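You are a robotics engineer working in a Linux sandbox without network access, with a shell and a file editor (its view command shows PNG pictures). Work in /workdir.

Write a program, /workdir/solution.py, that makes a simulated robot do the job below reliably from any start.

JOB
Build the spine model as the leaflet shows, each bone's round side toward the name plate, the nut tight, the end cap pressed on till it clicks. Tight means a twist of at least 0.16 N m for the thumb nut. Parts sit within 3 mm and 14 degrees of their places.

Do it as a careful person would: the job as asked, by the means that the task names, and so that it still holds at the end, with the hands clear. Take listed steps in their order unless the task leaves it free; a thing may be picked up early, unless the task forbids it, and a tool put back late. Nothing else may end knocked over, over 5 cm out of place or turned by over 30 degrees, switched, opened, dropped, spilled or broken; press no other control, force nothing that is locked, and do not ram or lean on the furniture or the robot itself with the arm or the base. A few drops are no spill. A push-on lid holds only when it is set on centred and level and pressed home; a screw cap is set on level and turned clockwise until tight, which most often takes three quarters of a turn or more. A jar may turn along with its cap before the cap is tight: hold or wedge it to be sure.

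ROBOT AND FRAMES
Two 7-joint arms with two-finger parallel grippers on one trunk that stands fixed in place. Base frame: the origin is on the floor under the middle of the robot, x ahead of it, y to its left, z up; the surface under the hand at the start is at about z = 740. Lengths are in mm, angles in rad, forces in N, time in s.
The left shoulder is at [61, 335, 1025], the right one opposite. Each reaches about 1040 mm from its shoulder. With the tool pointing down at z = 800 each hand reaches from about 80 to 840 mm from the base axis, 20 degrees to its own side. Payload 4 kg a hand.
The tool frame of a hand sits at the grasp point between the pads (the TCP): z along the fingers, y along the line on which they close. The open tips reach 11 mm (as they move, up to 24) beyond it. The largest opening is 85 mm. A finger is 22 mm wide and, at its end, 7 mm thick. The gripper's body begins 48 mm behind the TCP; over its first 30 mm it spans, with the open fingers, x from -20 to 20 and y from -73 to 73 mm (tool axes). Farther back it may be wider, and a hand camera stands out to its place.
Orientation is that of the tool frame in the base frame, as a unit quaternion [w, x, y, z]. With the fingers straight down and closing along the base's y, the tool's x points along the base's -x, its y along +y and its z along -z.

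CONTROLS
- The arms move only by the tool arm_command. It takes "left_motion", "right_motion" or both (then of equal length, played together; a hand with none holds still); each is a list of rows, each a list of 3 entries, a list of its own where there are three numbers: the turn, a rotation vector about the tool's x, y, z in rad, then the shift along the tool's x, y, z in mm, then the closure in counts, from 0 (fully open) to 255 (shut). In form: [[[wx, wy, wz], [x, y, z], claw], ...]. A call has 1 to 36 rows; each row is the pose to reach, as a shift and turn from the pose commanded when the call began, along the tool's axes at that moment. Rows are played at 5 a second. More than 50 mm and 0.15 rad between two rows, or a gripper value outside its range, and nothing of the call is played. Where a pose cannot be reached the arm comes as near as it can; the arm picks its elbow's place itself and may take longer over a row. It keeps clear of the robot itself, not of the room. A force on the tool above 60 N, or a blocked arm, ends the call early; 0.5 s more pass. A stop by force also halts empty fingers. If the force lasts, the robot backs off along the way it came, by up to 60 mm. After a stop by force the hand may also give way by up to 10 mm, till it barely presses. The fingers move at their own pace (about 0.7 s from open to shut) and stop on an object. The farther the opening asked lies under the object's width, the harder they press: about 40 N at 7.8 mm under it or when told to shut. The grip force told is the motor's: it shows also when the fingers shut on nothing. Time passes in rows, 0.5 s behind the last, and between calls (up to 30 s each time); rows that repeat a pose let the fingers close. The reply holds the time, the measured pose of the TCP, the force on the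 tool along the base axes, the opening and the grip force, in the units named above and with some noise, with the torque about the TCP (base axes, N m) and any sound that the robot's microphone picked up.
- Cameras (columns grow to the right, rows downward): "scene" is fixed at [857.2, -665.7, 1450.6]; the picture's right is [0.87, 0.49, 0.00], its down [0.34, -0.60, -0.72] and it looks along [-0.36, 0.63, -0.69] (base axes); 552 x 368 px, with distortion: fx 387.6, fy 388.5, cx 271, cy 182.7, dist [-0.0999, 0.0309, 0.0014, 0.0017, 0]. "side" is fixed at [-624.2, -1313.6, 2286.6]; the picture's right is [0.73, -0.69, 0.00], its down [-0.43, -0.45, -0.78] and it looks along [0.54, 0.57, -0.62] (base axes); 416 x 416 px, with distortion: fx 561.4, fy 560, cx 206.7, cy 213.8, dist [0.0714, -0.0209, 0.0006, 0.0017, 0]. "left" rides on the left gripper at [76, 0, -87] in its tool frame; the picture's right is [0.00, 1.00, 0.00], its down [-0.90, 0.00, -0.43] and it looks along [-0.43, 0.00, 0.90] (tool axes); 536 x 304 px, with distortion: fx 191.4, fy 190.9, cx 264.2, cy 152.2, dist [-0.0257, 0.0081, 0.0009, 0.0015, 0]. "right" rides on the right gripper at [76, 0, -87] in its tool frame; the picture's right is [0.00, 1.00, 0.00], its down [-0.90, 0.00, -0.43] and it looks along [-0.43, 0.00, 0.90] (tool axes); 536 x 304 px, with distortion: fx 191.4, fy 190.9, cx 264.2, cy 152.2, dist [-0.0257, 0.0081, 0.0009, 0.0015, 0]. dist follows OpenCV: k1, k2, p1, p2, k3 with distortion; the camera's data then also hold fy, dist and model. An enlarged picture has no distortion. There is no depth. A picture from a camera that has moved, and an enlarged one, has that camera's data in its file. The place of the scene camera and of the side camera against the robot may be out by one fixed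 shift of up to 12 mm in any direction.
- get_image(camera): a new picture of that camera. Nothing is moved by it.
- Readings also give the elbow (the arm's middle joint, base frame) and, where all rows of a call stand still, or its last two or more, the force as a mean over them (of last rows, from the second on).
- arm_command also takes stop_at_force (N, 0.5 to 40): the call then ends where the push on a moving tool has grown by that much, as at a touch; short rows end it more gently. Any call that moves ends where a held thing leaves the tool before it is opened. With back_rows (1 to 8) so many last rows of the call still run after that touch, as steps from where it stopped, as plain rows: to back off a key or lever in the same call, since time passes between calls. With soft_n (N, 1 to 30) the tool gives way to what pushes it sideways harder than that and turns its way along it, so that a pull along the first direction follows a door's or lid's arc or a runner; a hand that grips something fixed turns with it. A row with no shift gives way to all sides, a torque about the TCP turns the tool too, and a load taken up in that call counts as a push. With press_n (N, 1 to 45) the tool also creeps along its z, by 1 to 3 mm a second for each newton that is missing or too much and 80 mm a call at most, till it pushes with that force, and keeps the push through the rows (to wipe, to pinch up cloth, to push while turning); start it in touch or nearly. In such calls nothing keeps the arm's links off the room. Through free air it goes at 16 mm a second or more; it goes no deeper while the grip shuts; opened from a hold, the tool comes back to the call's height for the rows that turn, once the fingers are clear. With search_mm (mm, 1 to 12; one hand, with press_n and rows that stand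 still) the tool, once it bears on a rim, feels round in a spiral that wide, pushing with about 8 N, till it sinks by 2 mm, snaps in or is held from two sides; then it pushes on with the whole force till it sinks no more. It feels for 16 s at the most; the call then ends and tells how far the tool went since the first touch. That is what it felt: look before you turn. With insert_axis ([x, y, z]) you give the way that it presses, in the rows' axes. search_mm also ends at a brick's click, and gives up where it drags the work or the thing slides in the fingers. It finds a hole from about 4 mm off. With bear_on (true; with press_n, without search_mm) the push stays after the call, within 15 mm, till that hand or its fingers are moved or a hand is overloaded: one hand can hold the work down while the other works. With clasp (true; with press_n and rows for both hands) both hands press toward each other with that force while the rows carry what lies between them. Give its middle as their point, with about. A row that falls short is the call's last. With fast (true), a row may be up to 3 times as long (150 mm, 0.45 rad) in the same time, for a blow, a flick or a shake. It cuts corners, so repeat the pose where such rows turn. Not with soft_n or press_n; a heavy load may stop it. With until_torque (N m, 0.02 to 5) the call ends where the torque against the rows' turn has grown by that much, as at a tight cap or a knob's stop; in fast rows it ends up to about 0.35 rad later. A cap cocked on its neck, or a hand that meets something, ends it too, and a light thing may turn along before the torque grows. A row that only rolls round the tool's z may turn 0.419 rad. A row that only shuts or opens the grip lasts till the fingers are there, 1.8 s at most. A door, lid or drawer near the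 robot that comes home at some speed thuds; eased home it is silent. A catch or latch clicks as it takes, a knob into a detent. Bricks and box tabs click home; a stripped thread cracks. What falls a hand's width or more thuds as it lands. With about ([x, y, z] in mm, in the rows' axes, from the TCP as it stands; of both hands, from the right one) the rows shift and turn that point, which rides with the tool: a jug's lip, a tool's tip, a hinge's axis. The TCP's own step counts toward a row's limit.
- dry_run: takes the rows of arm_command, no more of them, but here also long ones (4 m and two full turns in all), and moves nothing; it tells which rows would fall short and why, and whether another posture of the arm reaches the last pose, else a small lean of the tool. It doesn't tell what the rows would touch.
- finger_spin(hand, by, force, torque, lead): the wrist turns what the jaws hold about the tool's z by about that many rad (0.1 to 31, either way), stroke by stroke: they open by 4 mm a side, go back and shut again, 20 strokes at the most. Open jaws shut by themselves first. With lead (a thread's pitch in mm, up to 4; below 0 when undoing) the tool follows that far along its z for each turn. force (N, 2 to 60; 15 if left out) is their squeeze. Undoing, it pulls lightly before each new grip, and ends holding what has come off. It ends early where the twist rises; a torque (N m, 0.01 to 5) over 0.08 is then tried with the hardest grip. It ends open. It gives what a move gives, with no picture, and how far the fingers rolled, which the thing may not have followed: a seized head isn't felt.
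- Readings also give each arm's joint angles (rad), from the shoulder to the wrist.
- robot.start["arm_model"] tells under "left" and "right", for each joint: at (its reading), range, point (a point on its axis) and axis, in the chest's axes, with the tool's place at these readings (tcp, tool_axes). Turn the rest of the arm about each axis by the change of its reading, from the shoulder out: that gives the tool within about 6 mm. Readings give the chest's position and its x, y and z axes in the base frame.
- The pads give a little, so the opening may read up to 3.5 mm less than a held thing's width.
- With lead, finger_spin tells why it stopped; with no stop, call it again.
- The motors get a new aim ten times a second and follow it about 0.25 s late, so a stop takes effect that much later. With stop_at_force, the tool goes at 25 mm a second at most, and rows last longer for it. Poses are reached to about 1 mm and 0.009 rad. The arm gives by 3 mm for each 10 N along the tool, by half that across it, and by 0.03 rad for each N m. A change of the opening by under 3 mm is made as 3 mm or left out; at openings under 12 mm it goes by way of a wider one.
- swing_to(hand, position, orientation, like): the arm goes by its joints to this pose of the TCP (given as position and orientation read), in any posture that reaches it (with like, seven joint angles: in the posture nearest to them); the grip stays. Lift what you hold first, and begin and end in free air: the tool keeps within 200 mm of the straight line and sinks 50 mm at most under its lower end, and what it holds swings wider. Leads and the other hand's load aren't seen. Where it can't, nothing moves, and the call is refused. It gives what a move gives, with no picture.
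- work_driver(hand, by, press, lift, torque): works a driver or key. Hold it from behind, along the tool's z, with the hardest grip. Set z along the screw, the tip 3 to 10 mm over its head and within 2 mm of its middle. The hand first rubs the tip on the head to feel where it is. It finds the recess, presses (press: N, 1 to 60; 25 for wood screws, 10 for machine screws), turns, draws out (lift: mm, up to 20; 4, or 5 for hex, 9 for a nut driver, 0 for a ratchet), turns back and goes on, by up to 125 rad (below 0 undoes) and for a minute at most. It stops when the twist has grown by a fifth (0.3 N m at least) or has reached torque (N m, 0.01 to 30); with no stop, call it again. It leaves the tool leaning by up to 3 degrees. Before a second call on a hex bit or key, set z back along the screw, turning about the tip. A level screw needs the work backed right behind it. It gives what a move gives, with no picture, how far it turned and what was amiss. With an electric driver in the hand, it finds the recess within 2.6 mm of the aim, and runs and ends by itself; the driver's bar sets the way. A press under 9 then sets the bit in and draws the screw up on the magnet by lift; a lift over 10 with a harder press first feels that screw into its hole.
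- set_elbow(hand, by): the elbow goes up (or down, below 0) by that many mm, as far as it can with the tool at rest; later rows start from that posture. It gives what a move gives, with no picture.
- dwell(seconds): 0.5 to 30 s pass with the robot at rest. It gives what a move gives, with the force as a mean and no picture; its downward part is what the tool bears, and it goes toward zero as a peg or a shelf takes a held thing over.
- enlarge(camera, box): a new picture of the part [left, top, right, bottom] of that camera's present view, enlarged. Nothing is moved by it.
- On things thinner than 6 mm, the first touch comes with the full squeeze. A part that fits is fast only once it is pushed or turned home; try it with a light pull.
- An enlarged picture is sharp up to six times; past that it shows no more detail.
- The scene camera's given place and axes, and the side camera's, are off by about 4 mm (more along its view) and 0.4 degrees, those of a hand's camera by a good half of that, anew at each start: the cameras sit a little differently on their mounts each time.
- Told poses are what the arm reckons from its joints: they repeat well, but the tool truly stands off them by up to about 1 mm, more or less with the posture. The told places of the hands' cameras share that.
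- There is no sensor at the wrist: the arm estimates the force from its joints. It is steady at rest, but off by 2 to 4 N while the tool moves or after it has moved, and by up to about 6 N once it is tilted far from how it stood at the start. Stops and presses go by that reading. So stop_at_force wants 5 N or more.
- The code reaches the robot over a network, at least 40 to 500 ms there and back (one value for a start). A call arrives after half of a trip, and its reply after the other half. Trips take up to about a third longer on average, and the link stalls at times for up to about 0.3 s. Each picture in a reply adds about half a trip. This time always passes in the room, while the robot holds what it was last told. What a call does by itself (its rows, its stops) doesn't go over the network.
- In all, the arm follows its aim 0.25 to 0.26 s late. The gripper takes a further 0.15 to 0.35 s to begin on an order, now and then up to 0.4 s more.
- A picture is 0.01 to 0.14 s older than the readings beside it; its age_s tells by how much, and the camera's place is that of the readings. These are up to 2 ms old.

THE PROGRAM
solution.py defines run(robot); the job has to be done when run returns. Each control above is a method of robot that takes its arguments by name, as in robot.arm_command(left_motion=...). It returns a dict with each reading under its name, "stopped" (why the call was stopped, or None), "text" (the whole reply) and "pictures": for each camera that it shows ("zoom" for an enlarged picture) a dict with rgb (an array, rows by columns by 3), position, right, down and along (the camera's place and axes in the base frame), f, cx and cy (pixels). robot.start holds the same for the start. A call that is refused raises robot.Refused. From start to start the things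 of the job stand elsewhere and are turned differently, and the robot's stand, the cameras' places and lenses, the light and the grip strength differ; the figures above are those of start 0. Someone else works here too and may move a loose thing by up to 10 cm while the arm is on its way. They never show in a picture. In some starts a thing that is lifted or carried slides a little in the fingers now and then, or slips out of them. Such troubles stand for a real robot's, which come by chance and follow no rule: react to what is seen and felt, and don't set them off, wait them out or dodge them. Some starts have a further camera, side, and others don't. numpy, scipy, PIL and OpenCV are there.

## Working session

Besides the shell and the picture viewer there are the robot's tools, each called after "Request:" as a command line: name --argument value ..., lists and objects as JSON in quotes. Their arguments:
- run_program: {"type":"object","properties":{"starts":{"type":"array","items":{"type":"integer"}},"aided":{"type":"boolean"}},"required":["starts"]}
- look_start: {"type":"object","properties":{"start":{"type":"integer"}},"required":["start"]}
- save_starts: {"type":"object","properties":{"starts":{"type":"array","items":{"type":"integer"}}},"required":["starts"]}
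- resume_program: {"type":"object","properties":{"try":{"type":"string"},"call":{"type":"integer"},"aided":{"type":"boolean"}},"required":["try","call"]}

Start 0 reads:
t: 0.0
left_position: [447.3, 105.0, 1055.0]
left_orientation: [0.0, 0.0, 1.0, 0.0]
left_contact_force: [0.0, 0.0, 0.0]
left_wrist_torque: [0.0, 0.0, 0.0]
left_grip_width: 85.1
left_gripper_force: 0.0
left_joint angles: [0.243, 0.37, -0.417, 1.405, 0.15, 1.398, 2.482]
left_elbow: [207.0, 299.9, 1418.2]
right_position: [530.1, -335.5, 1015.4]
right_orientation: [0.001, 0.0, 1.0, 0.0]
right_contact_force: [0.0, 0.0, 0.0]
right_wrist_torque: [0.0, 0.0, 0.0]
right_grip_width: 85.1
right_gripper_force: 0.0
right_joint angles: [-0.656, 0.682, -1.196, 1.414, 0.632, 1.463, 2.62]
right_elbow: [260.9, -497.0, 1355.1]
chest position: [-0.0, 0.2, 1024.6]
chest axes: [[1.0, 0.0004, 0.0], [-0.0004, 1.0, 0.0], [0.0, 0.0, 1.0]]
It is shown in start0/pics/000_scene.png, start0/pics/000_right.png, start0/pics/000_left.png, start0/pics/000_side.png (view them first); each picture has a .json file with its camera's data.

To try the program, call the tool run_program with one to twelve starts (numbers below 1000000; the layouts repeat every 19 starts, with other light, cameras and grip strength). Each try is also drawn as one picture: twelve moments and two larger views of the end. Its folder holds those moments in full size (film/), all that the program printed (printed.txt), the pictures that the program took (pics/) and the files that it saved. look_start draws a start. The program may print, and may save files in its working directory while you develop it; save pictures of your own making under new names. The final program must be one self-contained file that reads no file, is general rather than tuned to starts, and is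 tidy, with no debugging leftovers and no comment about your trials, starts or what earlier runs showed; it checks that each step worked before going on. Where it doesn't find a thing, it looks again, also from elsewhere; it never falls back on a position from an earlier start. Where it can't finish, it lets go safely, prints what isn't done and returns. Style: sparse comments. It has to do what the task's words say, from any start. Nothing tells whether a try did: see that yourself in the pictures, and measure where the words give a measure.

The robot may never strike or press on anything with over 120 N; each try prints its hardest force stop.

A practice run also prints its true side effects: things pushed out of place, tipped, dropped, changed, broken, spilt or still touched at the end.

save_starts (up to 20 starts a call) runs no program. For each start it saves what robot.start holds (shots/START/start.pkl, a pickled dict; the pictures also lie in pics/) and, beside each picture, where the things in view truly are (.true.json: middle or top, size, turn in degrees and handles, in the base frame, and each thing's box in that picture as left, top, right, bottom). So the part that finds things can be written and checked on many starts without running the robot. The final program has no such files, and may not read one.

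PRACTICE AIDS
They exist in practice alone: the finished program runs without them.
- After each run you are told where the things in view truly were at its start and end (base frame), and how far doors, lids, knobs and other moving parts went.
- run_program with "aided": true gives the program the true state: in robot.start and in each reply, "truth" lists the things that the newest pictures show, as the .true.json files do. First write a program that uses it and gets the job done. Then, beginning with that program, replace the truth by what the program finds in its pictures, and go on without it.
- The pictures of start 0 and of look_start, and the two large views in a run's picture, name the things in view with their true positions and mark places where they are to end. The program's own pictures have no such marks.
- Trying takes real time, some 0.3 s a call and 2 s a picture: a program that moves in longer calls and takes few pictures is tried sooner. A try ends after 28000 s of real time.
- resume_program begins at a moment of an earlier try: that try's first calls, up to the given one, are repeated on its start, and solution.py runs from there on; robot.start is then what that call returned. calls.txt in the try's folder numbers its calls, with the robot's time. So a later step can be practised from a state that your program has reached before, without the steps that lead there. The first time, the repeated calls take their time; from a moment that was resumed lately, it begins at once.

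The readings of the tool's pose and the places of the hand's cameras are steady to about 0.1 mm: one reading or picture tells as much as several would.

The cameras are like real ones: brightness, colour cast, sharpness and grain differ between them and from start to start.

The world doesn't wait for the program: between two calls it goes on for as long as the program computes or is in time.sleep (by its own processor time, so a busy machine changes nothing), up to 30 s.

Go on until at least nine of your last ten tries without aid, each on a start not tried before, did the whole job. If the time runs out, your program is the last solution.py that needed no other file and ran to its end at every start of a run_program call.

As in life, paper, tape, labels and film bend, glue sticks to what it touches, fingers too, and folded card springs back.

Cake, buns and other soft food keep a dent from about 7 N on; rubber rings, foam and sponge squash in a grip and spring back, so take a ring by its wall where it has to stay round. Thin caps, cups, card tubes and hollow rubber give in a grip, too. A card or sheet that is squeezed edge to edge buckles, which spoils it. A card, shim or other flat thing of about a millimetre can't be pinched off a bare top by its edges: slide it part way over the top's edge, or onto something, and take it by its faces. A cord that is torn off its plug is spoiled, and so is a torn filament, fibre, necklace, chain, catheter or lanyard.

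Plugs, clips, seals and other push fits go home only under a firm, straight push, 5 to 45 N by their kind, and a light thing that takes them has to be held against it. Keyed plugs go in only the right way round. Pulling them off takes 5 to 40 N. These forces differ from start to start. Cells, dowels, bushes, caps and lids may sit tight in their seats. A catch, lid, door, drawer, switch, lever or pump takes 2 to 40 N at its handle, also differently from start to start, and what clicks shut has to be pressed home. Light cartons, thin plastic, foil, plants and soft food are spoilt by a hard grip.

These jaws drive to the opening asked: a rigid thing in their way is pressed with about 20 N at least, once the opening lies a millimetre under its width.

```bash
cd /workdir; ls -laR . | head -60; cat start0/pics/*.json; nproc; free -g; python3 -V
```

```text
.:
total 16
drwxr-xr-x  4 agent agent 4096 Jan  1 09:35 .
drwxr-xr-x 22 root  root  4096 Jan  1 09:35 ..
drwxr-xr-x  2 agent agent 4096 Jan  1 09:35 pics
drwxr-xr-x  3 agent agent 4096 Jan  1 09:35 start0

./pics:
total 8
drwxr-xr-x 2 agent agent 4096 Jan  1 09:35 .
drwxr-xr-x 4 agent agent 4096 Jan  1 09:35 ..

./start0:
total 12
drwxr-xr-x 3 agent agent 4096 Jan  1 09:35 .
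drwxr-xr-x 4 agent agent 4096 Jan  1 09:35 ..
drwxr-xr-x 2 agent agent 4096 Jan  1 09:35 pics

./start0/pics:
total 1104
drwxr-xr-x 2 agent agent   4096 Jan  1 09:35 .
drwxr-xr-x 3 agent agent   4096 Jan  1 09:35 ..
-rw-r--r-- 1 agent agent    271 Jan  1  1970 000_left.json
-rw-r--r-- 1 agent agent 258853 Jan  1  1970 000_left.png
-rw-r--r-- 1 agent agent    271 Jan  1  1970 000_right.json
-rw-r--r-- 1 agent agent 247533 Jan  1  1970 000_right.png
-rw-r--r-- 1 agent agent    271 Jan  1  1970 000_scene.json
-rw-r--r-- 1 agent agent 334846 Jan  1  1970 000_scene.png
-rw-r--r-- 1 agent agent    276 Jan  1  1970 000_side.json
-rw-r--r-- 1 agent agent 256469 Jan  1  1970 000_side.png
{"position": [371.3, 105.4, 1141.7], "right": [-0.0014, 1.0, 0.0006], "down": [0.9022, 0.0011, 0.4312], "along": [0.4312, 0.0011, -0.9022], "f": 191.4, "cx": 264.2, "cy": 152.2, "fy": 190.9, "dist": [-0.0257, 0.0081, 0.0009, 0.0015, 0], "model": "radial", "age_s": 0.041}{"position": [453.9, -336.4, 1102.3], "right": [-0.0011, 1.0, 0.0005], "down": [0.9015, 0.0008, 0.4328], "along": [0.4328, 0.001, -0.9015], "f": 191.4, "cx": 264.2, "cy": 152.2, "fy": 190.9, "dist": [-0.0257, 0.0081, 0.0009, 0.0015, 0], "model": "radial", "age_s": 0.045}{"position": [857.2, -665.7, 1450.6], "right": [0.8712, 0.491, 0.0], "down": [0.3387, -0.601, -0.724], "along": [-0.3555, 0.6307, -0.6898], "f": 387.6, "cx": 271.0, "cy": 182.7, "fy": 388.5, "dist": [-0.0999, 0.0309, 0.0014, 0.0017, 0], "model": "radial", "age_s": 0.023}{"position": [-624.2, -1313.6, 2286.6], "right": [0.727, -0.6866, 0.0], "down": [-0.4263, -0.4514, -0.7839], "along": [0.5382, 0.5699, -0.6209], "f": 561.4, "cx": 206.7, "cy": 213.8, "fy": 560.0, "dist": [0.0714, -0.0209, 0.0006, 0.0017, 0], "model": "radial", "age_s": 0.038}2
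               total        used        free      shared  buff/cache   available
Mem:               3           0           3           0           0           3
Swap:              0           0           0
Python 3.13.15
```

View /workdir/start0/pics/000_scene.png

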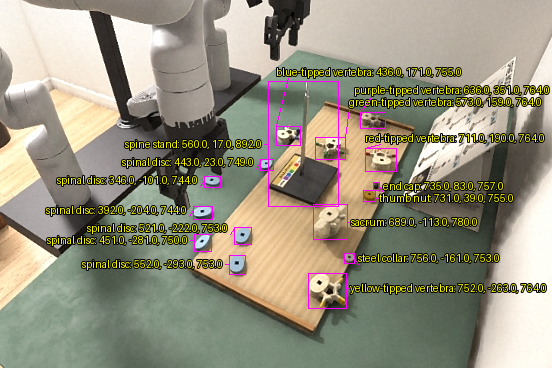

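View /workdir/start0/pics/000_right.png

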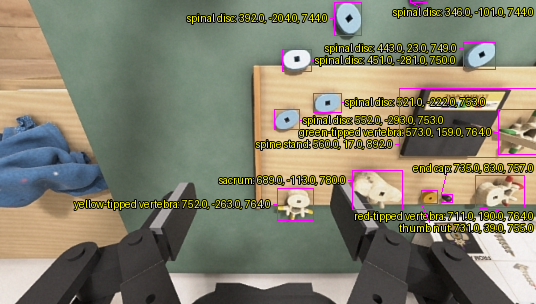

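View /workdir/start0/pics/000_left.png

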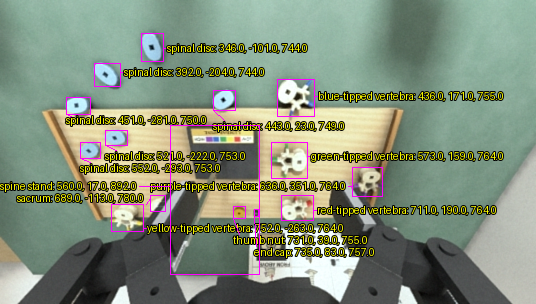

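View /workdir/start0/pics/000_side.png

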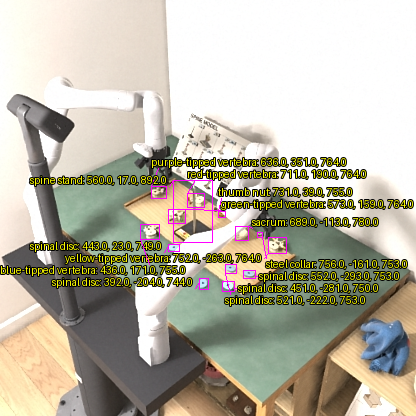

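Request:
save_starts --starts '[0,1,2,3,4,5,6,7,8,9,10,11,12,13,14,15,16,17,18]'

```text
shots/0: start.pkl, pics/000_scene.true.json, pics/000_right.true.json, pics/000_left.true.json, pics/000_side.true.json
shots/1: start.pkl, pics/000_scene.true.json, pics/000_right.true.json, pics/000_left.true.json, pics/000_side.true.json
shots/2: start.pkl, pics/000_scene.true.json, pics/000_right.true.json, pics/000_left.true.json, pics/000_side.true.json
shots/3: start.pkl, pics/000_scene.true.json, pics/000_right.true.json, pics/000_left.true.json, pics/000_side.true.json
shots/4: start.pkl, pics/000_scene.true.json, pics/000_right.true.json, pics/000_left.true.json, pics/000_side.true.json
shots/5: start.pkl, pics/000_scene.true.json, pics/000_right.true.json, pics/000_left.true.json, pics/000_side.true.json
shots/6: start.pkl, pics/000_scene.true.json, pics/000_right.true.json, pics/000_left.true.json, pics/000_side.true.json
shots/7: start.pkl, pics/000_scene.true.json, pics/000_right.true.json, pics/000_left.true.json, pics/000_side.true.json
shots/8: start.pkl, pics/000_scene.true.json, pics/000_right.true.json, pics/000_left.true.json, pics/000_side.true.json
shots/9: start.pkl, pics/000_scene.true.json, pics/000_right.true.json, pics/000_left.true.json, pics/000_side.true.json
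shots/10: start.pkl, pics/000_scene.true.json, pics/000_right.true.json, pics/000_left.true.json, pics/000_side.true.json
shots/11: start.pkl, pics/000_scene.true.json, pics/000_right.true.json, pics/000_left.true.json, pics/000_side.true.json
shots/12: start.pkl, pics/000_scene.true.json, pics/000_right.true.json, pics/000_left.true.json, pics/000_side.true.json
shots/13: start.pkl, pics/000_scene.true.json, pics/000_right.true.json, pics/000_left.true.json, pics/000_side.true.json
shots/14: start.pkl, pics/000_scene.true.json, pics/000_right.true.json, pics/000_left.true.json, pics/000_side.true.json
shots/15: start.pkl, pics/000_scene.true.json, pics/000_right.true.json, pics/000_left.true.json, pics/000_side.true.json
shots/16: start.pkl, pics/000_scene.true.json, pics/000_right.true.json, pics/000_left.true.json, pics/000_side.true.json
shots/17: start.pkl, pics/000_scene.true.json, pics/000_right.true.json, pics/000_left.true.json, pics/000_side.true.json
shots/18: start.pkl, pics/000_scene.true.json, pics/000_right.true.json, pics/000_left.true.json, pics/000_side.true.json
```

```bash
cd /workdir; ls shots/0 shots/0/pics; cat shots/0/pics/000_scene.true.json; echo; python3 -c "
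import pickle,pprint
d=pickle.load(open('shots/0/start.pkl','rb'))
for k,v in d.items():
    if k=='pictures':
        for c,p in v.items(): print(c,{a:(b if a!='rgb' else b.shape) for a,b in p.items()})
    else: print(k, repr(v))
"; pip list 2>/dev/null; which gcc g++ cc
```

```text
shots/0:
pics
start.pkl

shots/0/pics:
000_left.json
000_left.png
000_left.true.json
000_right.json
000_right.png
000_right.true.json
000_scene.json
000_scene.png
000_scene.true.json
000_side.json
000_side.png
000_side.true.json
{"time_s": 0.0, "things": [{"name": "sacrum", "centre": [689.0, -113.0, 780.0], "size": [102.0, 52.0, 63.0], "yaw": -104.0, "tilt": 0, "foot_top_z": [749.0, 812.0], "box": [313, 204, 347, 239]}, {"name": "spinal disc", "centre": [346.0, -101.0, 744.0], "size": [47.0, 34.0, 9.0], "yaw": -173.0, "tilt": 0, "foot_top_z": [740.0, 749.0], "box": [204, 176, 220, 187]}, {"name": "red-tipped vertebra", "centre": [711.0, 190.0, 764.0], "size": [88.0, 82.0, 30.0], "yaw": 22.0, "tilt": 0, "foot_top_z": [749.0, 779.0], "box": [365, 148, 396, 171]}, {"name": "spinal disc", "centre": [392.0, -204.0, 744.0], "size": [47.0, 34.0, 9.0], "yaw": 44.0, "tilt": 0, "foot_top_z": [740.0, 749.0], "box": [193, 206, 212, 219]}, {"name": "yellow-tipped vertebra", "centre": [752.0, -263.0, 764.0], "size": [84.0, 80.0, 30.0], "yaw": -99.0, "tilt": 0, "foot_top_z": [749.0, 779.0], "box": [308, 273, 346, 308]}, {"name": "spinal disc", "centre": [451.0, -281.0, 750.0], "size": [47.0, 34.0, 9.0], "yaw": -83.0, "tilt": 22, "foot_top_z": [739.0, 762.0], "box": [194, 234, 211, 251]}, {"name": "green-tipped vertebra", "centre": [573.0, 159.0, 764.0], "size": [90.0, 80.0, 30.0], "yaw": 180.0, "tilt": 0, "foot_top_z": [749.0, 779.0], "box": [315, 137, 345, 159]}, {"name": "spinal disc", "centre": [443.0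, 23.0, 749.0], "size": [47.0, 34.0, 9.0], "yaw": 121.0, "tilt": 15, "foot_top_z": [738.0, 760.0], "box": [260, 159, 273, 170]}, {"name": "blue-tipped vertebra", "centre": [436.0, 171.0, 755.0], "size": [81.0, 78.0, 30.0], "yaw": -28.0, "tilt": 0, "foot_top_z": [740.0, 771.0], "box": [276, 126, 300, 145]}, {"name": "spinal disc", "centre": [521.0, -222.0, 753.0], "size": [47.0, 34.0, 9.0], "yaw": -80.0, "tilt": 0, "foot_top_z": [749.0, 758.0], "box": [234, 227, 251, 244]}, {"name": "purple-tipped vertebra", "centre": [636.0, 351.0, 764.0], "size": [72.0, 78.0, 30.0], "yaw": -90.0, "tilt": 0, "foot_top_z": [749.0, 780.0], "box": [360, 112, 385, 128]}, {"name": "spinal disc", "centre": [552.0, -293.0, 753.0], "size": [47.0, 34.0, 9.0], "yaw": -62.0, "tilt": 0, "foot_top_z": [749.0, 758.0], "box": [229, 255, 245, 274]}, {"name": "steel collar", "centre": [756.0, -161.0, 753.0], "size": [22.0, 22.0, 9.0], "yaw": -145.0, "tilt": 0, "foot_top_z": [749.0, 758.0], "box": [344, 253, 354, 263]}, {"name": "thumb nut", "centre": [731.0, 39.0, 755.0], "size": [30.0, 30.0, 13.0], "yaw": 15.0, "tilt": 0, "foot_top_z": [749.0, 762.0], "box": [363, 190, 375, 201]}, {"name": "end cap", "centre": [735.0, 83.0, 757.0], "size": [14.0, 14.0, 16.0], "yaw": 32.0, "tilt": 0, "foot_top_z": [749.0, 765.0], "box": [373, 182, 379, 190]}, {"name": "spine stand", "centre": [560.0, 17.0, 892.0], "size": [150.0, 130.0, 287.0], "yaw": -90.0, "tilt": 0, "foot_top_z": [749.0, 1036.0], "box": [268, 81, 338, 206]}]}
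stopped None
text 't: 0.0\nleft_position: [447.3, 105.0, 1055.0]\nleft_orientation: [0.0, 0.0, 1.0, 0.0]\nleft_contact_force: [0.0, 0.0, 0.0]\nleft_wrist_torque: [0.0, 0.0, 0.0]\nleft_grip_width: 85.1\nleft_gripper_force: 0.0\nleft_joint angles: [0.243, 0.37, -0.417, 1.405, 0.15, 1.398, 2.482]\nleft_elbow: [207.0, 299.9, 1418.2]\nright_position: [530.1, -335.5, 1015.4]\nright_orientation: [0.001, 0.0, 1.0, 0.0]\nright_contact_force: [0.0, 0.0, 0.0]\nright_wrist_torque: [0.0, 0.0, 0.0]\nright_grip_width: 85.1\nright_gripper_force: 0.0\nright_joint angles: [-0.656, 0.682, -1.196, 1.414, 0.632, 1.463, 2.62]\nright_elbow: [260.9, -497.0, 1355.1]\nchest position: [-0.0, 0.2, 1024.6]\nchest axes: [[1.0, 0.0004, 0.0], [-0.0004, 1.0, 0.0], [0.0, 0.0, 1.0]]'
t 0.0
left_position [447.3, 105.0, 1055.0]
left_orientation [0.0, 0.0, 1.0, 0.0]
left_contact_force [0.0, 0.0, 0.0]
left_wrist_torque [0.0, 0.0, 0.0]
left_grip_width 85.1
left_gripper_force 0.0
left_joint angles [0.243, 0.37, -0.417, 1.405, 0.15, 1.398, 2.482]
left_elbow [207.0, 299.9, 1418.2]
right_position [530.1, -335.5, 1015.4]
right_orientation [0.001, 0.0, 1.0, 0.0]
right_contact_force [0.0, 0.0, 0.0]
right_wrist_torque [0.0, 0.0, 0.0]
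right_grip_width 85.1
right_gripper_force 0.0
right_joint angles [-0.656, 0.682, -1.196, 1.414, 0.632, 1.463, 2.62]
right_elbow [260.9, -497.0, 1355.1]
chest position [-0.0, 0.2, 1024.6]
chest axes [[1.0, 0.0004, 0.0], [-0.0004, 1.0, 0.0], [0.0, 0.0, 1.0]]
scene {'position': array([ 857.2, -665.7, 1450.6]), 'right': array([0.8712, 0.491 , 0.    ]), 'down': array([ 0.3387, -0.601 , -0.724 ]), 'along': array([-0.3555,  0.6307, -0.6898]), 'f': 387.6, 'cx': 271.0, 'cy': 182.7, 'fy': 388.5, 'dist': array([-0.0999,  0.0309,  0.0014,  0.0017,  0.    ]), 'model': 'radial', 'age_s': 0.023, 'rgb': (368, 552, 3)}
right {'position': array([ 453.9, -336.4, 1102.3]), 'right': array([-1.1e-03,  1.0e+00,  5.0e-04]), 'down': array([9.015e-01, 8.000e-04, 4.328e-01]), 'along': array([ 0.4328,  0.001 , -0.9015]), 'f': 191.4, 'cx': 264.2, 'cy': 152.2, 'fy': 190.9, 'dist': array([-0.0257,  0.0081,  0.0009,  0.0015,  0.    ]), 'model': 'radial', 'age_s': 0.045, 'rgb': (304, 536, 3)}
left {'position': array([ 371.3,  105.4, 1141.7]), 'right': array([-1.4e-03,  1.0e+00,  6.0e-04]), 'down': array([0.9022, 0.0011, 0.4312]), 'along': array([ 0.4312,  0.0011, -0.9022]), 'f': 191.4, 'cx': 264.2, 'cy': 152.2, 'fy': 190.9, 'dist': array([-0.0257,  0.0081,  0.0009,  0.0015,  0.    ]), 'model': 'radial', 'age_s': 0.041, 'rgb': (304, 536, 3)}
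side {'position': array([ -624.2, -1313.6,  2286.6]), 'right': array([ 0.727 , -0.6866,  0.    ]), 'down': array([-0.4263, -0.4514, -0.7839]), 'along': array([ 0.5382,  0.5699, -0.6209]), 'f': 561.4, 'cx': 206.7, 'cy': 213.8, 'fy': 560.0, 'dist': array([ 0.0714, -0.0209,  0.0006,  0.0017,  0.    ]), 'model': 'radial', 'age_s': 0.038, 'rgb': (416, 416, 3)}
arm_model {'left': {'at': [0.24173, 0.37018, -0.41696, 1.40586, 0.14923, 1.39749, 2.48203], 'range': [[-3.05433, 3.05433], [-2.19911, 2.19911], [-3.05433, 3.05433], [0.03491, 2.53073], [-3.05433, 3.05433], [-2.04204, 2.04204], [-3.05433, 3.05433]], 'point': [[60.0, 330.0, -128.4], [61.3, 335.2, 0.0], [136.7, 323.2, 196.1], [206.9, 299.9, 393.2], [365.4, 169.0, 358.0], [447.7, 105.0, 339.7], [447.5, 104.9, 172.2]], 'axis': [[0.0, 0.0, -1.0], [0.2394, 0.9709, 0.0], [0.3512, -0.0866, 0.9323], [0.5854, 0.7974, -0.1465], [0.7784, -0.6034, -0.1732], [0.6126, 0.7904, -0.0001], [-0.0006, 0.0004, -1.0]], 'slides': [False, False, False, False, False, False, False], 'tcp': [447.5, 105.0, 30.2], 'tool_axes': [[-1.0, -0.0002, 0.0006], [-0.0002, 1.0, 0.0004], [-0.0006, 0.0004, -1.0]]}, 'right': {'at': [-0.65624, 0.68295, -1.19468, 1.41372, 0.63198, 1.46171, 2.61922], 'range': [[-3.05433, 3.05433], [-2.19911, 2.19911], [-3.05433, 3.05433], [0.03491, 2.53073], [-3.05433, 3.05433], [-2.04204, 2.04204], [-3.05433, 3.05433]], 'point': [[60.0, -330.0, -128.4], [56.7, -334.3, 0.0], [158.0, -420.3, 163.2], [261.0, -496.7, 330.1], [438.4, -388.7, 311.4], [529.6, -336.0, 300.0], [529.7, -335.8, 132.6]], 'axis': [[0.0, 0.0, 1.0], [0.6102, 0.7923, 0.0], [-0.5, 0.3851, -0.7757], [-0.3475, 0.7312, 0.587], [-0.8617, -0.4959, 0.1076], [-0.4988, 0.8667, -0.0003], [-0.0012, -0.0003, 1.0]], 'slides': [False, False, False, False, False, False, False], 'tcp':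 [529.9, -335.7, -9.5], 'tool_axes': [[-1.0, 0.0001, -0.0012], [0.0001, 1.0, 0.0003], [0.0012, 0.0003, -1.0]]}}which: no gcc in (/usr/local/sbin:/usr/local/bin:/usr/sbin:/usr/bin:/sbin:/bin)
which: no g++ in (/usr/local/sbin:/usr/local/bin:/usr/sbin:/usr/bin:/sbin:/bin)
which: no cc in (/usr/local/sbin:/usr/local/bin:/usr/sbin:/usr/bin:/sbin:/bin)
```

```bash
cd /workdir; python3 -c "
import json,pickle,numpy as np,cv2,scipy,PIL
print(cv2.__version__,scipy.__version__,np.__version__,PIL.__version__)
for s in range(19):
    d=pickle.load(open(f'shots/{s}/start.pkl','rb'))
    T={}
    print('---',s,d['left_position'],d['right_position'],d['chest position'],[ (c,p['rgb'].shape[:2],round(p['f'])) for c,p in d['pictures'].items()], d['pictures']['scene']['position'])
    for t in json.load(open(f'shots/{s}/pics/000_scene.true.json'))['things']:
        print('  ',t['name'],t['centre'],t['size'],t['yaw'],t['tilt'],t['foot_top_z'],{k:v for k,v in t.items() if k not in('name','centre','size','yaw','tilt','foot_top_z','box')})
" > /tmp/all.txt; head -90 /tmp/all.txt; grep -e --- /tmp/all.txt; grep stand /tmp/all.txt; cut -d'[' -f1 /tmp/all.txt | grep -v -e --- | sort | uniq -c
```

```text
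4.12.0 1.16.1 2.3.5 12.3.0
--- 0 [447.3, 105.0, 1055.0] [530.1, -335.5, 1015.4] [-0.0, 0.2, 1024.6] [('scene', (368, 552), 388), ('right', (304, 536), 191), ('left', (304, 536), 191), ('side', (416, 416), 561)] [ 857.2 -665.7 1450.6]
   sacrum [689.0, -113.0, 780.0] [102.0, 52.0, 63.0] -104.0 0 [749.0, 812.0] {}
   spinal disc [346.0, -101.0, 744.0] [47.0, 34.0, 9.0] -173.0 0 [740.0, 749.0] {}
   red-tipped vertebra [711.0, 190.0, 764.0] [88.0, 82.0, 30.0] 22.0 0 [749.0, 779.0] {}
   spinal disc [392.0, -204.0, 744.0] [47.0, 34.0, 9.0] 44.0 0 [740.0, 749.0] {}
   yellow-tipped vertebra [752.0, -263.0, 764.0] [84.0, 80.0, 30.0] -99.0 0 [749.0, 779.0] {}
   spinal disc [451.0, -281.0, 750.0] [47.0, 34.0, 9.0] -83.0 22 [739.0, 762.0] {}
   green-tipped vertebra [573.0, 159.0, 764.0] [90.0, 80.0, 30.0] 180.0 0 [749.0, 779.0] {}
   spinal disc [443.0, 23.0, 749.0] [47.0, 34.0, 9.0] 121.0 15 [738.0, 760.0] {}
   blue-tipped vertebra [436.0, 171.0, 755.0] [81.0, 78.0, 30.0] -28.0 0 [740.0, 771.0] {}
   spinal disc [521.0, -222.0, 753.0] [47.0, 34.0, 9.0] -80.0 0 [749.0, 758.0] {}
   purple-tipped vertebra [636.0, 351.0, 764.0] [72.0, 78.0, 30.0] -90.0 0 [749.0, 780.0] {}
   spinal disc [552.0, -293.0, 753.0] [47.0, 34.0, 9.0] -62.0 0 [749.0, 758.0] {}
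   steel collar [756.0, -161.0, 753.0] [22.0, 22.0, 9.0] -145.0 0 [749.0, 758.0] {}
   thumb nut [731.0, 39.0, 755.0] [30.0, 30.0, 13.0] 15.0 0 [749.0, 762.0] {}
   end cap [735.0, 83.0, 757.0] [14.0, 14.0, 16.0] 32.0 0 [749.0, 765.0] {}
   spine stand [560.0, 17.0, 892.0] [150.0, 130.0, 287.0] -90.0 0 [749.0, 1036.0] {}
--- 1 [454.1, 73.2, 1068.1] [441.0, -409.3, 1094.7] [0.0, 0.1, 1025.0] [('scene', (368, 552), 458), ('right', (304, 536), 191), ('left', (304, 536), 191), ('side', (416, 416), 561)] [-243.2 -979.7 1589.2]
   sacrum [716.0, -257.0, 780.0] [102.0, 52.0, 63.0] 172.0 0 [749.0, 812.0] {}
   spinal disc [458.0, 48.0, 753.0] [47.0, 34.0, 9.0] -51.0 26 [736.0, 770.0] {}
   red-tipped vertebra [688.0, 142.0, 764.0] [88.0, 82.0, 30.0] 83.0 0 [749.0, 779.0] {}
   spinal disc [495.0, -418.0, 753.0] [47.0, 34.0, 9.0] 159.0 0 [749.0, 758.0] {}
   yellow-tipped vertebra [678.0, -365.0, 764.0] [84.0, 80.0, 30.0] -83.0 0 [749.0, 779.0] {}
   spinal disc [308.0, -364.0, 744.0] [47.0, 34.0, 9.0] -25.0 0 [740.0, 749.0] {}
   green-tipped vertebra [344.0, 132.0, 755.0] [90.0, 80.0, 30.0] 144.0 0 [740.0, 771.0] {}
   spinal disc [441.0, -127.0, 744.0] [47.0, 34.0, 9.0] 67.0 0 [740.0, 749.0] {}
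   blue-tipped vertebra [334.0, -157.0, 755.0] [81.0, 78.0, 30.0] 135.0 0 [740.0, 771.0] {}
   spinal disc [533.0, -304.0, 753.0] [47.0, 34.0, 9.0] -105.0 0 [749.0, 758.0] {}
   purple-tipped vertebra [652.0, 245.0, 764.0] [72.0, 78.0, 30.0] 85.0 0 [749.0, 780.0] {}
   spinal disc [569.0, -410.0, 753.0] [47.0, 34.0, 9.0] 67.0 0 [749.0, 758.0] {}
   steel collar [666.0, -31.0, 753.0] [22.0, 22.0, 9.0] 149.0 0 [749.0, 758.0] {}
   thumb nut [738.0, -40.0, 755.0] [30.0, 30.0, 13.0] -39.0 0 [749.0, 762.0] {}
   end cap [693.0, -98.0, 757.0] [14.0, 14.0, 16.0] -101.0 0 [749.0, 765.0] {}
   spine stand [560.0, -83.0, 892.0] [150.0, 130.0, 287.0] -90.0 0 [749.0, 1036.0] {}
--- 2 [450.5, 93.9, 1075.7] [431.4, -330.8, 1104.3] [0.1, 0.1, 1024.9] [('scene', (368, 552), 302), ('right', (304, 536), 191), ('left', (304, 536), 191), ('side', (416, 416), 387)] [ 852.8  377.8 1711.8]
   sacrum [677.0, -237.0, 780.0] [102.0, 52.0, 63.0] -82.0 0 [749.0, 812.0] {}
   spinal disc [580.0, 33.0, 753.0] [47.0, 34.0, 9.0] -92.0 0 [749.0, 758.0] {}
   red-tipped vertebra [722.0, 46.0, 764.0] [88.0, 82.0, 30.0] 129.0 0 [749.0, 779.0] {}
   spinal disc [433.0, -304.0, 744.0] [47.0, 34.0, 9.0] 173.0 0 [740.0, 749.0] {}
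   yellow-tipped vertebra [707.0, -375.0, 764.0] [84.0, 80.0, 30.0] 121.0 0 [749.0, 779.0] {}
   spinal disc [336.0, -418.0, 744.0] [47.0, 34.0, 9.0] -109.0 0 [740.0, 749.0] {}
   green-tipped vertebra [449.0, 189.0, 761.0] [90.0, 80.0, 30.0] 179.0 20 [729.0, 792.0] {}
   spinal disc [558.0, -204.0, 753.0] [47.0, 34.0, 9.0] 130.0 0 [749.0, 758.0] {}
   blue-tipped vertebra [398.0, 92.0, 755.0] [81.0, 78.0, 30.0] 93.0 0 [740.0, 771.0] {}
   spinal disc [565.0, -300.0, 753.0] [47.0, 34.0, 9.0] -81.0 0 [749.0, 758.0] {}
   purple-tipped vertebra [681.0, 220.0, 764.0] [72.0, 78.0, 30.0] 176.0 0 [749.0, 780.0] {}
   spinal disc [549.0, -399.0, 753.0] [47.0, 34.0, 9.0] 56.0 0 [749.0, 758.0] {}
   steel collar [695.0, -51.0, 753.0] [22.0, 22.0, 9.0] 147.0 0 [749.0, 758.0] {}
   thumb nut [754.0, -196.0, 755.0] [30.0, 30.0, 13.0] 107.0 0 [749.0, 762.0] {}
   end cap [752.0, -69.0, 757.0] [14.0, 14.0, 16.0] 147.0 0 [749.0, 765.0] {}
   spine stand [560.0, -83.0, 892.0] [150.0, 130.0, 287.0] -90.0 0 [749.0, 1036.0] {}
--- 3 [513.4, 179.1, 1001.9] [480.4, -255.3, 999.2] [-0.1, -0.1, 1025.0] [('scene', (368, 552), 344), ('right', (304, 536), 191), ('left', (304, 536), 191), ('side', (416, 416), 321)] [ 863.7 -633.2 1604. ]
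   sacrum [750.0, -173.0, 780.0] [102.0, 52.0, 63.0] -139.0 0 [749.0, 812.0] {}
   spinal disc [455.0, -124.0, 744.0] [47.0, 34.0, 9.0] -68.0 0 [740.0, 749.0] {}
   red-tipped vertebra [728.0, 125.0, 764.0] [88.0, 82.0, 30.0] -96.0 0 [749.0, 779.0] {}
   spinal disc [399.0, -247.0, 744.0] [47.0, 34.0, 9.0] 153.0 0 [740.0, 749.0] {}
   yellow-tipped vertebra [691.0, -350.0, 764.0] [84.0, 80.0, 30.0] 80.0 0 [749.0, 779.0] {}
   spinal disc [529.0, -366.0, 753.0] [47.0, 34.0, 9.0] 22.0 0 [749.0, 758.0] {}
   green-tipped vertebra [415.0, 252.0, 755.0] [90.0, 80.0, 30.0] -177.0 0 [740.0, 771.0] {}
   spinal disc [643.0, -149.0, 753.0] [47.0, 34.0, 9.0] -153.0 0 [749.0, 758.0] {}
   blue-tipped vertebra [455.0, 46.0, 755.0] [81.0, 78.0, 30.0] 163.0 0 [740.0, 771.0] {}
   spinal disc [615.0, -250.0, 753.0] [47.0, 34.0, 9.0] -81.0 0 [749.0, 758.0] {}
   purple-tipped vertebra [773.0, 237.0, 764.0] [72.0, 78.0, 30.0] 0.0 0 [749.0, 780.0] {}
   spinal disc [615.0, -332.0, 753.0] [47.0, 34.0, 9.0] -90.0 0 [749.0, 758.0] {}
   steel collar [799.0, -19.0, 753.0] [22.0, 22.0, 9.0] 176.0 0 [749.0, 758.0] {}
   thumb nut [774.0, -66.0, 755.0] [30.0, 30.0, 13.0] 93.0 0 [749.0, 762.0] {}
   end cap [720.0, -77.0, 757.0] [14.0, 14.0, 16.0] 63.0 0 [749.0, 765.0] {}
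   spine stand [610.0, -33.0, 892.0] [150.0, 130.0, 287.0] -90.0 0 [749.0, 1036.0] {}
--- 4 [540.9, 55.5, 1092.1] [450.5, -378.5, 1063.2] [0.1, 0.1, 1024.8] [('scene', (368, 552), 419), ('right', (304, 536), 191), ('left', (304, 536), 191), ('side', (416, 416), 412)] [ -11.6 -747.9 1421.3]
   sacrum [787.0, -292.0, 780.0] [102.0, 52.0, 63.0] -44.0 0 [749.0, 812.0] {}
   spinal disc [466.0, 35.0, 744.0] [47.0, 34.0, 9.0] 166.0 0 [740.0, 749.0] {}
   red-tipped vertebra [758.0, 20.0, 764.0] [88.0, 82.0, 30.0] -165.0 0 [749.0, 779.0] {}
   spinal disc [560.0, -353.0, 753.0] [47.0, 34.0, 9.0] 157.0 0 [749.0, 758.0] {}
   yellow-tipped vertebra [667.0, -458.0, 764.0] [84.0, 80.0, 30.0] -112.0 0 [749.0, 779.0] {}
   spinal disc [375.0, -428.0, 744.0] [47.0, 34.0, 9.0] 40.0 0 [740.0, 749.0] {}
   green-tipped vertebra [596.0, 87.0, 764.0] [90.0, 80.0, 30.0] 72.0 0 [749.0, 779.0] {}
   spinal disc [506.0, -258.0, 752.0] [47.0, 34.0, 9.0] 40.0 22 [737.0, 767.0] {}
   blue-tipped vertebra [454.0, 171.0, 755.0] [81.0, 78.0, 30.0] 76.0 0 [740.0, 771.0] {}
   spinal disc [554.0, -425.0, 753.0] [47.0, 34.0, 9.0] -86.0 0 [749.0, 758.0] {}
   purple-tipped vertebra [755.0, 149.0, 764.0] [72.0, 78.0, 30.0] -177.0 0 [749.0, 780.0] {}
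   spinal disc [569.0, -560.0, 744.0] [47.0, 34.0, 9.0] -22.0 0 [740.0, 749.0] {}
   steel collar [754.0, -124.0, 753.0] [22.0, 22.0, 9.0] 158.0 0 [749.0, 758.0] {}
   thumb nut [799.0, -158.0, 755.0] [30.0, 30.0, 13.0] 17.0 0 [749.0, 762.0] {}
   end cap [721.0, -163.0, 757.0] [14.0, 14.0, 16.0] -31.0 0 [749.0, 765.0] {}
   spine stand [610.0, -133.0, 892.0] [150.0, 130.0, 287.0] -90.0 0 [749.0, 1036.0] {}
--- 5 [429.0, 165.7, 1055.2] [491.6, -233.1, 1071.2] [-0.1, 0.0, 1024.8] [('scene', (368, 552), 333), ('right', (304, 536), 191), ('left', (304, 536), 191), ('side', (416, 416), 561)] [ 698.5  576.8 1665.3]
   sacrum [687.0, -160.0, 780.0] [102.0, 52.0, 63.0] -57.0 0 [749.0, 812.0] {}
   spinal disc [463.0, -120.0, 753.0] [47.0, 34.0, 9.0] 168.0 0 [749.0, 758.0] {}
   red-tipped vertebra [678.0, 175.0, 764.0] [88.0, 82.0, 30.0] -96.0 0 [749.0, 779.0] {}
--- 0 [447.3, 105.0, 1055.0] [530.1, -335.5, 1015.4] [-0.0, 0.2, 1024.6] [('scene', (368, 552), 388), ('right', (304, 536), 191), ('left', (304, 536), 191), ('side', (416, 416), 561)] [ 857.2 -665.7 1450.6]
--- 1 [454.1, 73.2, 1068.1] [441.0, -409.3, 1094.7] [0.0, 0.1, 1025.0] [('scene', (368, 552), 458), ('right', (304, 536), 191), ('left', (304, 536), 191), ('side', (416, 416), 561)] [-243.2 -979.7 1589.2]
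--- 2 [450.5, 93.9, 1075.7] [431.4, -330.8, 1104.3] [0.1, 0.1, 1024.9] [('scene', (368, 552), 302), ('right', (304, 536), 191), ('left', (304, 536), 191), ('side', (416, 416), 387)] [ 852.8  377.8 1711.8]
--- 3 [513.4, 179.1, 1001.9] [480.4, -255.3, 999.2] [-0.1, -0.1, 1025.0] [('scene', (368, 552), 344), ('right', (304, 536), 191), ('left', (304, 536), 191), ('side', (416, 416), 321)] [ 863.7 -633.2 1604. ]
--- 4 [540.9, 55.5, 1092.1] [450.5, -378.5, 1063.2] [0.1, 0.1, 1024.8] [('scene', (368, 552), 419), ('right', (304, 536), 191), ('left', (304, 536), 191), ('side', (416, 416), 412)] [ -11.6 -747.9 1421.3]
--- 5 [429.0, 165.7, 1055.2] [491.6, -233.1, 1071.2] [-0.1, 0.0, 1024.8] [('scene', (368, 552), 333), ('right', (304, 536), 191), ('left', (304, 536), 191), ('side', (416, 416), 561)] [ 698.5  576.8 1665.3]
--- 6 [506.1, 196.5, 1045.2] [498.4, -214.7, 1014.1] [-0.1, -0.1, 1024.8] [('scene', (368, 552), 458), ('right', (304, 536), 191), ('left', (304, 536), 191), ('side', (416, 416), 534)] [ 880.7 -882.  1690.8]
--- 7 [516.5, 168.9, 1016.1] [422.6, -182.0, 1082.7] [0.2, 0.1, 1024.7] [('scene', (368, 552), 346), ('right', (304, 536), 191), ('left', (304, 536), 191), ('side', (416, 416), 476)] [ 833.8 -357.7 1680.9]
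--- 8 [430.6, 161.2, 1080.9] [488.3, -238.6, 1044.4] [-0.1, 0.1, 1024.7] [('scene', (368, 552), 458), ('right', (304, 536), 191), ('left', (304, 536), 191), ('side', (416, 416), 561)] [  356.8 -1417.9  1957.8]
--- 9 [447.2, 106.6, 1098.5] [431.5, -331.0, 1090.5] [-0.1, -0.1, 1024.9] [('scene', (368, 552), 395), ('right', (304, 536), 191), ('left', (304, 536), 191), ('side', (416, 416), 418)] [ 694.  -880.9 1461.7]
--- 10 [543.3, 32.0, 1095.3] [441.7, -445.0, 1095.6] [0.1, -0.1, 1025.0] [('scene', (368, 552), 458), ('right', (304, 536), 191), ('left', (304, 536), 191), ('side', (416, 416), 475)] [  13.1 -832.4 1434.4]
--- 11 [525.6, 139.5, 1023.2] [472.3, -269.4, 1016.0] [-0.0, 0.1, 1024.6] [('scene', (368, 552), 352), ('right', (304, 536), 191), ('left', (304, 536), 191), ('side', (416, 416), 381)] [ 806.  -594.  1633.2]
--- 12 [507.7, 193.5, 1029.2] [489.1, -237.1, 1012.2] [0.1, -0.1, 1024.7] [('scene', (368, 552), 374), ('right', (304, 536), 191), ('left', (304, 536), 191), ('side', (416, 416), 503)] [ 670.4 -546.9 1586.5]
--- 13 [456.1, 54.9, 997.4] [498.8, -534.8, 996.6] [-0.2, -0.1, 1024.9] [('scene', (368, 552), 431), ('right', (304, 536), 191), ('left', (304, 536), 191), ('side', (416, 416), 561)] [  61.2 -792.  1431.5]
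--- 14 [543.4, 5.4, 1066.5] [501.6, -531.8, 1051.7] [0.1, -0.0, 1024.9] [('scene', (368, 552), 430), ('right', (304, 536), 191), ('left', (304, 536), 191), ('side', (416, 416), 561)] [  37.7 -862.5 1393. ]
--- 15 [376.2, 4.1, 1019.3] [503.1, -380.4, 1076.7] [0.0, -0.2, 1024.8] [('scene', (368, 552), 312), ('right', (304, 536), 191), ('left', (304, 536), 191), ('side', (416, 416), 426)] [ 890.2  378.2 1698.7]
--- 16 [431.0, 159.5, 1078.1] [515.1, -172.9, 998.2] [0.0, -0.1, 1024.6] [('scene', (368, 552), 329), ('right', (304, 536), 191), ('left', (304, 536), 191), ('side', (416, 416), 433)] [ 800.1  667.  1675.9]
--- 17 [506.1, 197.1, 1049.8] [485.1, -245.0, 1016.3] [-0.0, 0.0, 1024.9] [('scene', (368, 552), 458), ('right', (304, 536), 191), ('left', (304, 536), 191), ('side', (416, 416), 561)] [ 899.4 -982.8 1619. ]
--- 18 [453.5, 72.5, 1064.7] [521.4, -487.7, 998.2] [-0.1, 0.0, 1024.6] [('scene', (368, 552), 458), ('right', (304, 536), 191), ('left', (304, 536), 191), ('side', (416, 416), 458)] [  -83.1 -1050.8  1598.5]
   spine stand [560.0, 17.0, 892.0] [150.0, 130.0, 287.0] -90.0 0 [749.0, 1036.0] {}
   spine stand [560.0, -83.0, 892.0] [150.0, 130.0, 287.0] -90.0 0 [749.0, 1036.0] {}
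   spine stand [560.0, -83.0, 892.0] [150.0, 130.0, 287.0] -90.0 0 [749.0, 1036.0] {}
   spine stand [610.0, -33.0, 892.0] [150.0, 130.0, 287.0] -90.0 0 [749.0, 1036.0] {}
   spine stand [610.0, -133.0, 892.0] [150.0, 130.0, 287.0] -90.0 0 [749.0, 1036.0] {}
   spine stand [560.0, 17.0, 892.0] [150.0, 130.0, 287.0] -90.0 0 [749.0, 1036.0] {}
   spine stand [560.0, 17.0, 892.0] [150.0, 130.0, 287.0] -90.0 0 [749.0, 1036.0] {}
   spine stand [560.0, 67.0, 892.0] [150.0, 130.0, 287.0] -90.0 0 [749.0, 1036.0] {}
   spine stand [560.0, 17.0, 892.0] [150.0, 130.0, 287.0] -90.0 0 [749.0, 1036.0] {}
   spine stand [560.0, -33.0, 892.0] [150.0, 130.0, 287.0] -90.0 0 [749.0, 1036.0] {}
   spine stand [610.0, -133.0, 892.0] [150.0, 130.0, 287.0] -90.0 0 [749.0, 1036.0] {}
   spine stand [560.0, 17.0, 892.0] [150.0, 130.0, 287.0] -90.0 0 [749.0, 1036.0] {}
   spine stand [560.0, 67.0, 892.0] [150.0, 130.0, 287.0] -90.0 0 [749.0, 1036.0] {}
   spine stand [560.0, -133.0, 892.0] [150.0, 130.0, 287.0] -90.0 0 [749.0, 1036.0] {}
   spine stand [560.0, -133.0, 892.0] [150.0, 130.0, 287.0] -90.0 0 [749.0, 1036.0] {}
   spine stand [560.0, -83.0, 892.0] [150.0, 130.0, 287.0] -90.0 0 [749.0, 1036.0] {}
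   spine stand [560.0, 67.0, 892.0] [150.0, 130.0, 287.0] -90.0 0 [749.0, 1036.0] {}
   spine stand [560.0, 17.0, 892.0] [150.0, 130.0, 287.0] -90.0 0 [749.0, 1036.0] {}
   spine stand [610.0, -83.0, 892.0] [150.0, 130.0, 287.0] -90.0 0 [749.0, 1036.0] {}
     19    blue-tipped vertebra 
     19    end cap 
     19    green-tipped vertebra 
     19    purple-tipped vertebra 
     19    red-tipped vertebra 
     19    sacrum 
    114    spinal disc 
     19    spine stand 
     19    steel collar 
     19    thumb nut 
     19    yellow-tipped vertebra 
      1 4.12.0 1.16.1 2.3.5 12.3.0
```

```bash
cd /workdir; python3 -c "
import pickle,numpy as np,cv2
ims=[]
for s in range(19):
    d=pickle.load(open(f'shots/{s}/start.pkl','rb'))
    ims.append(cv2.resize(d['pictures']['scene']['rgb'][:,:,::-1],(552,368)))
ims.append(ims[0]*0)
cv2.imwrite('/tmp/a.png',np.vstack([np.hstack(ims[i*3:i*3+3]) for i in range(3)]))
cv2.imwrite('/tmp/b.png',np.vstack([np.hstack(ims[9+i*3:9+i*3+3]) for i in range(3)]))
"
```

```text
(no output)
```

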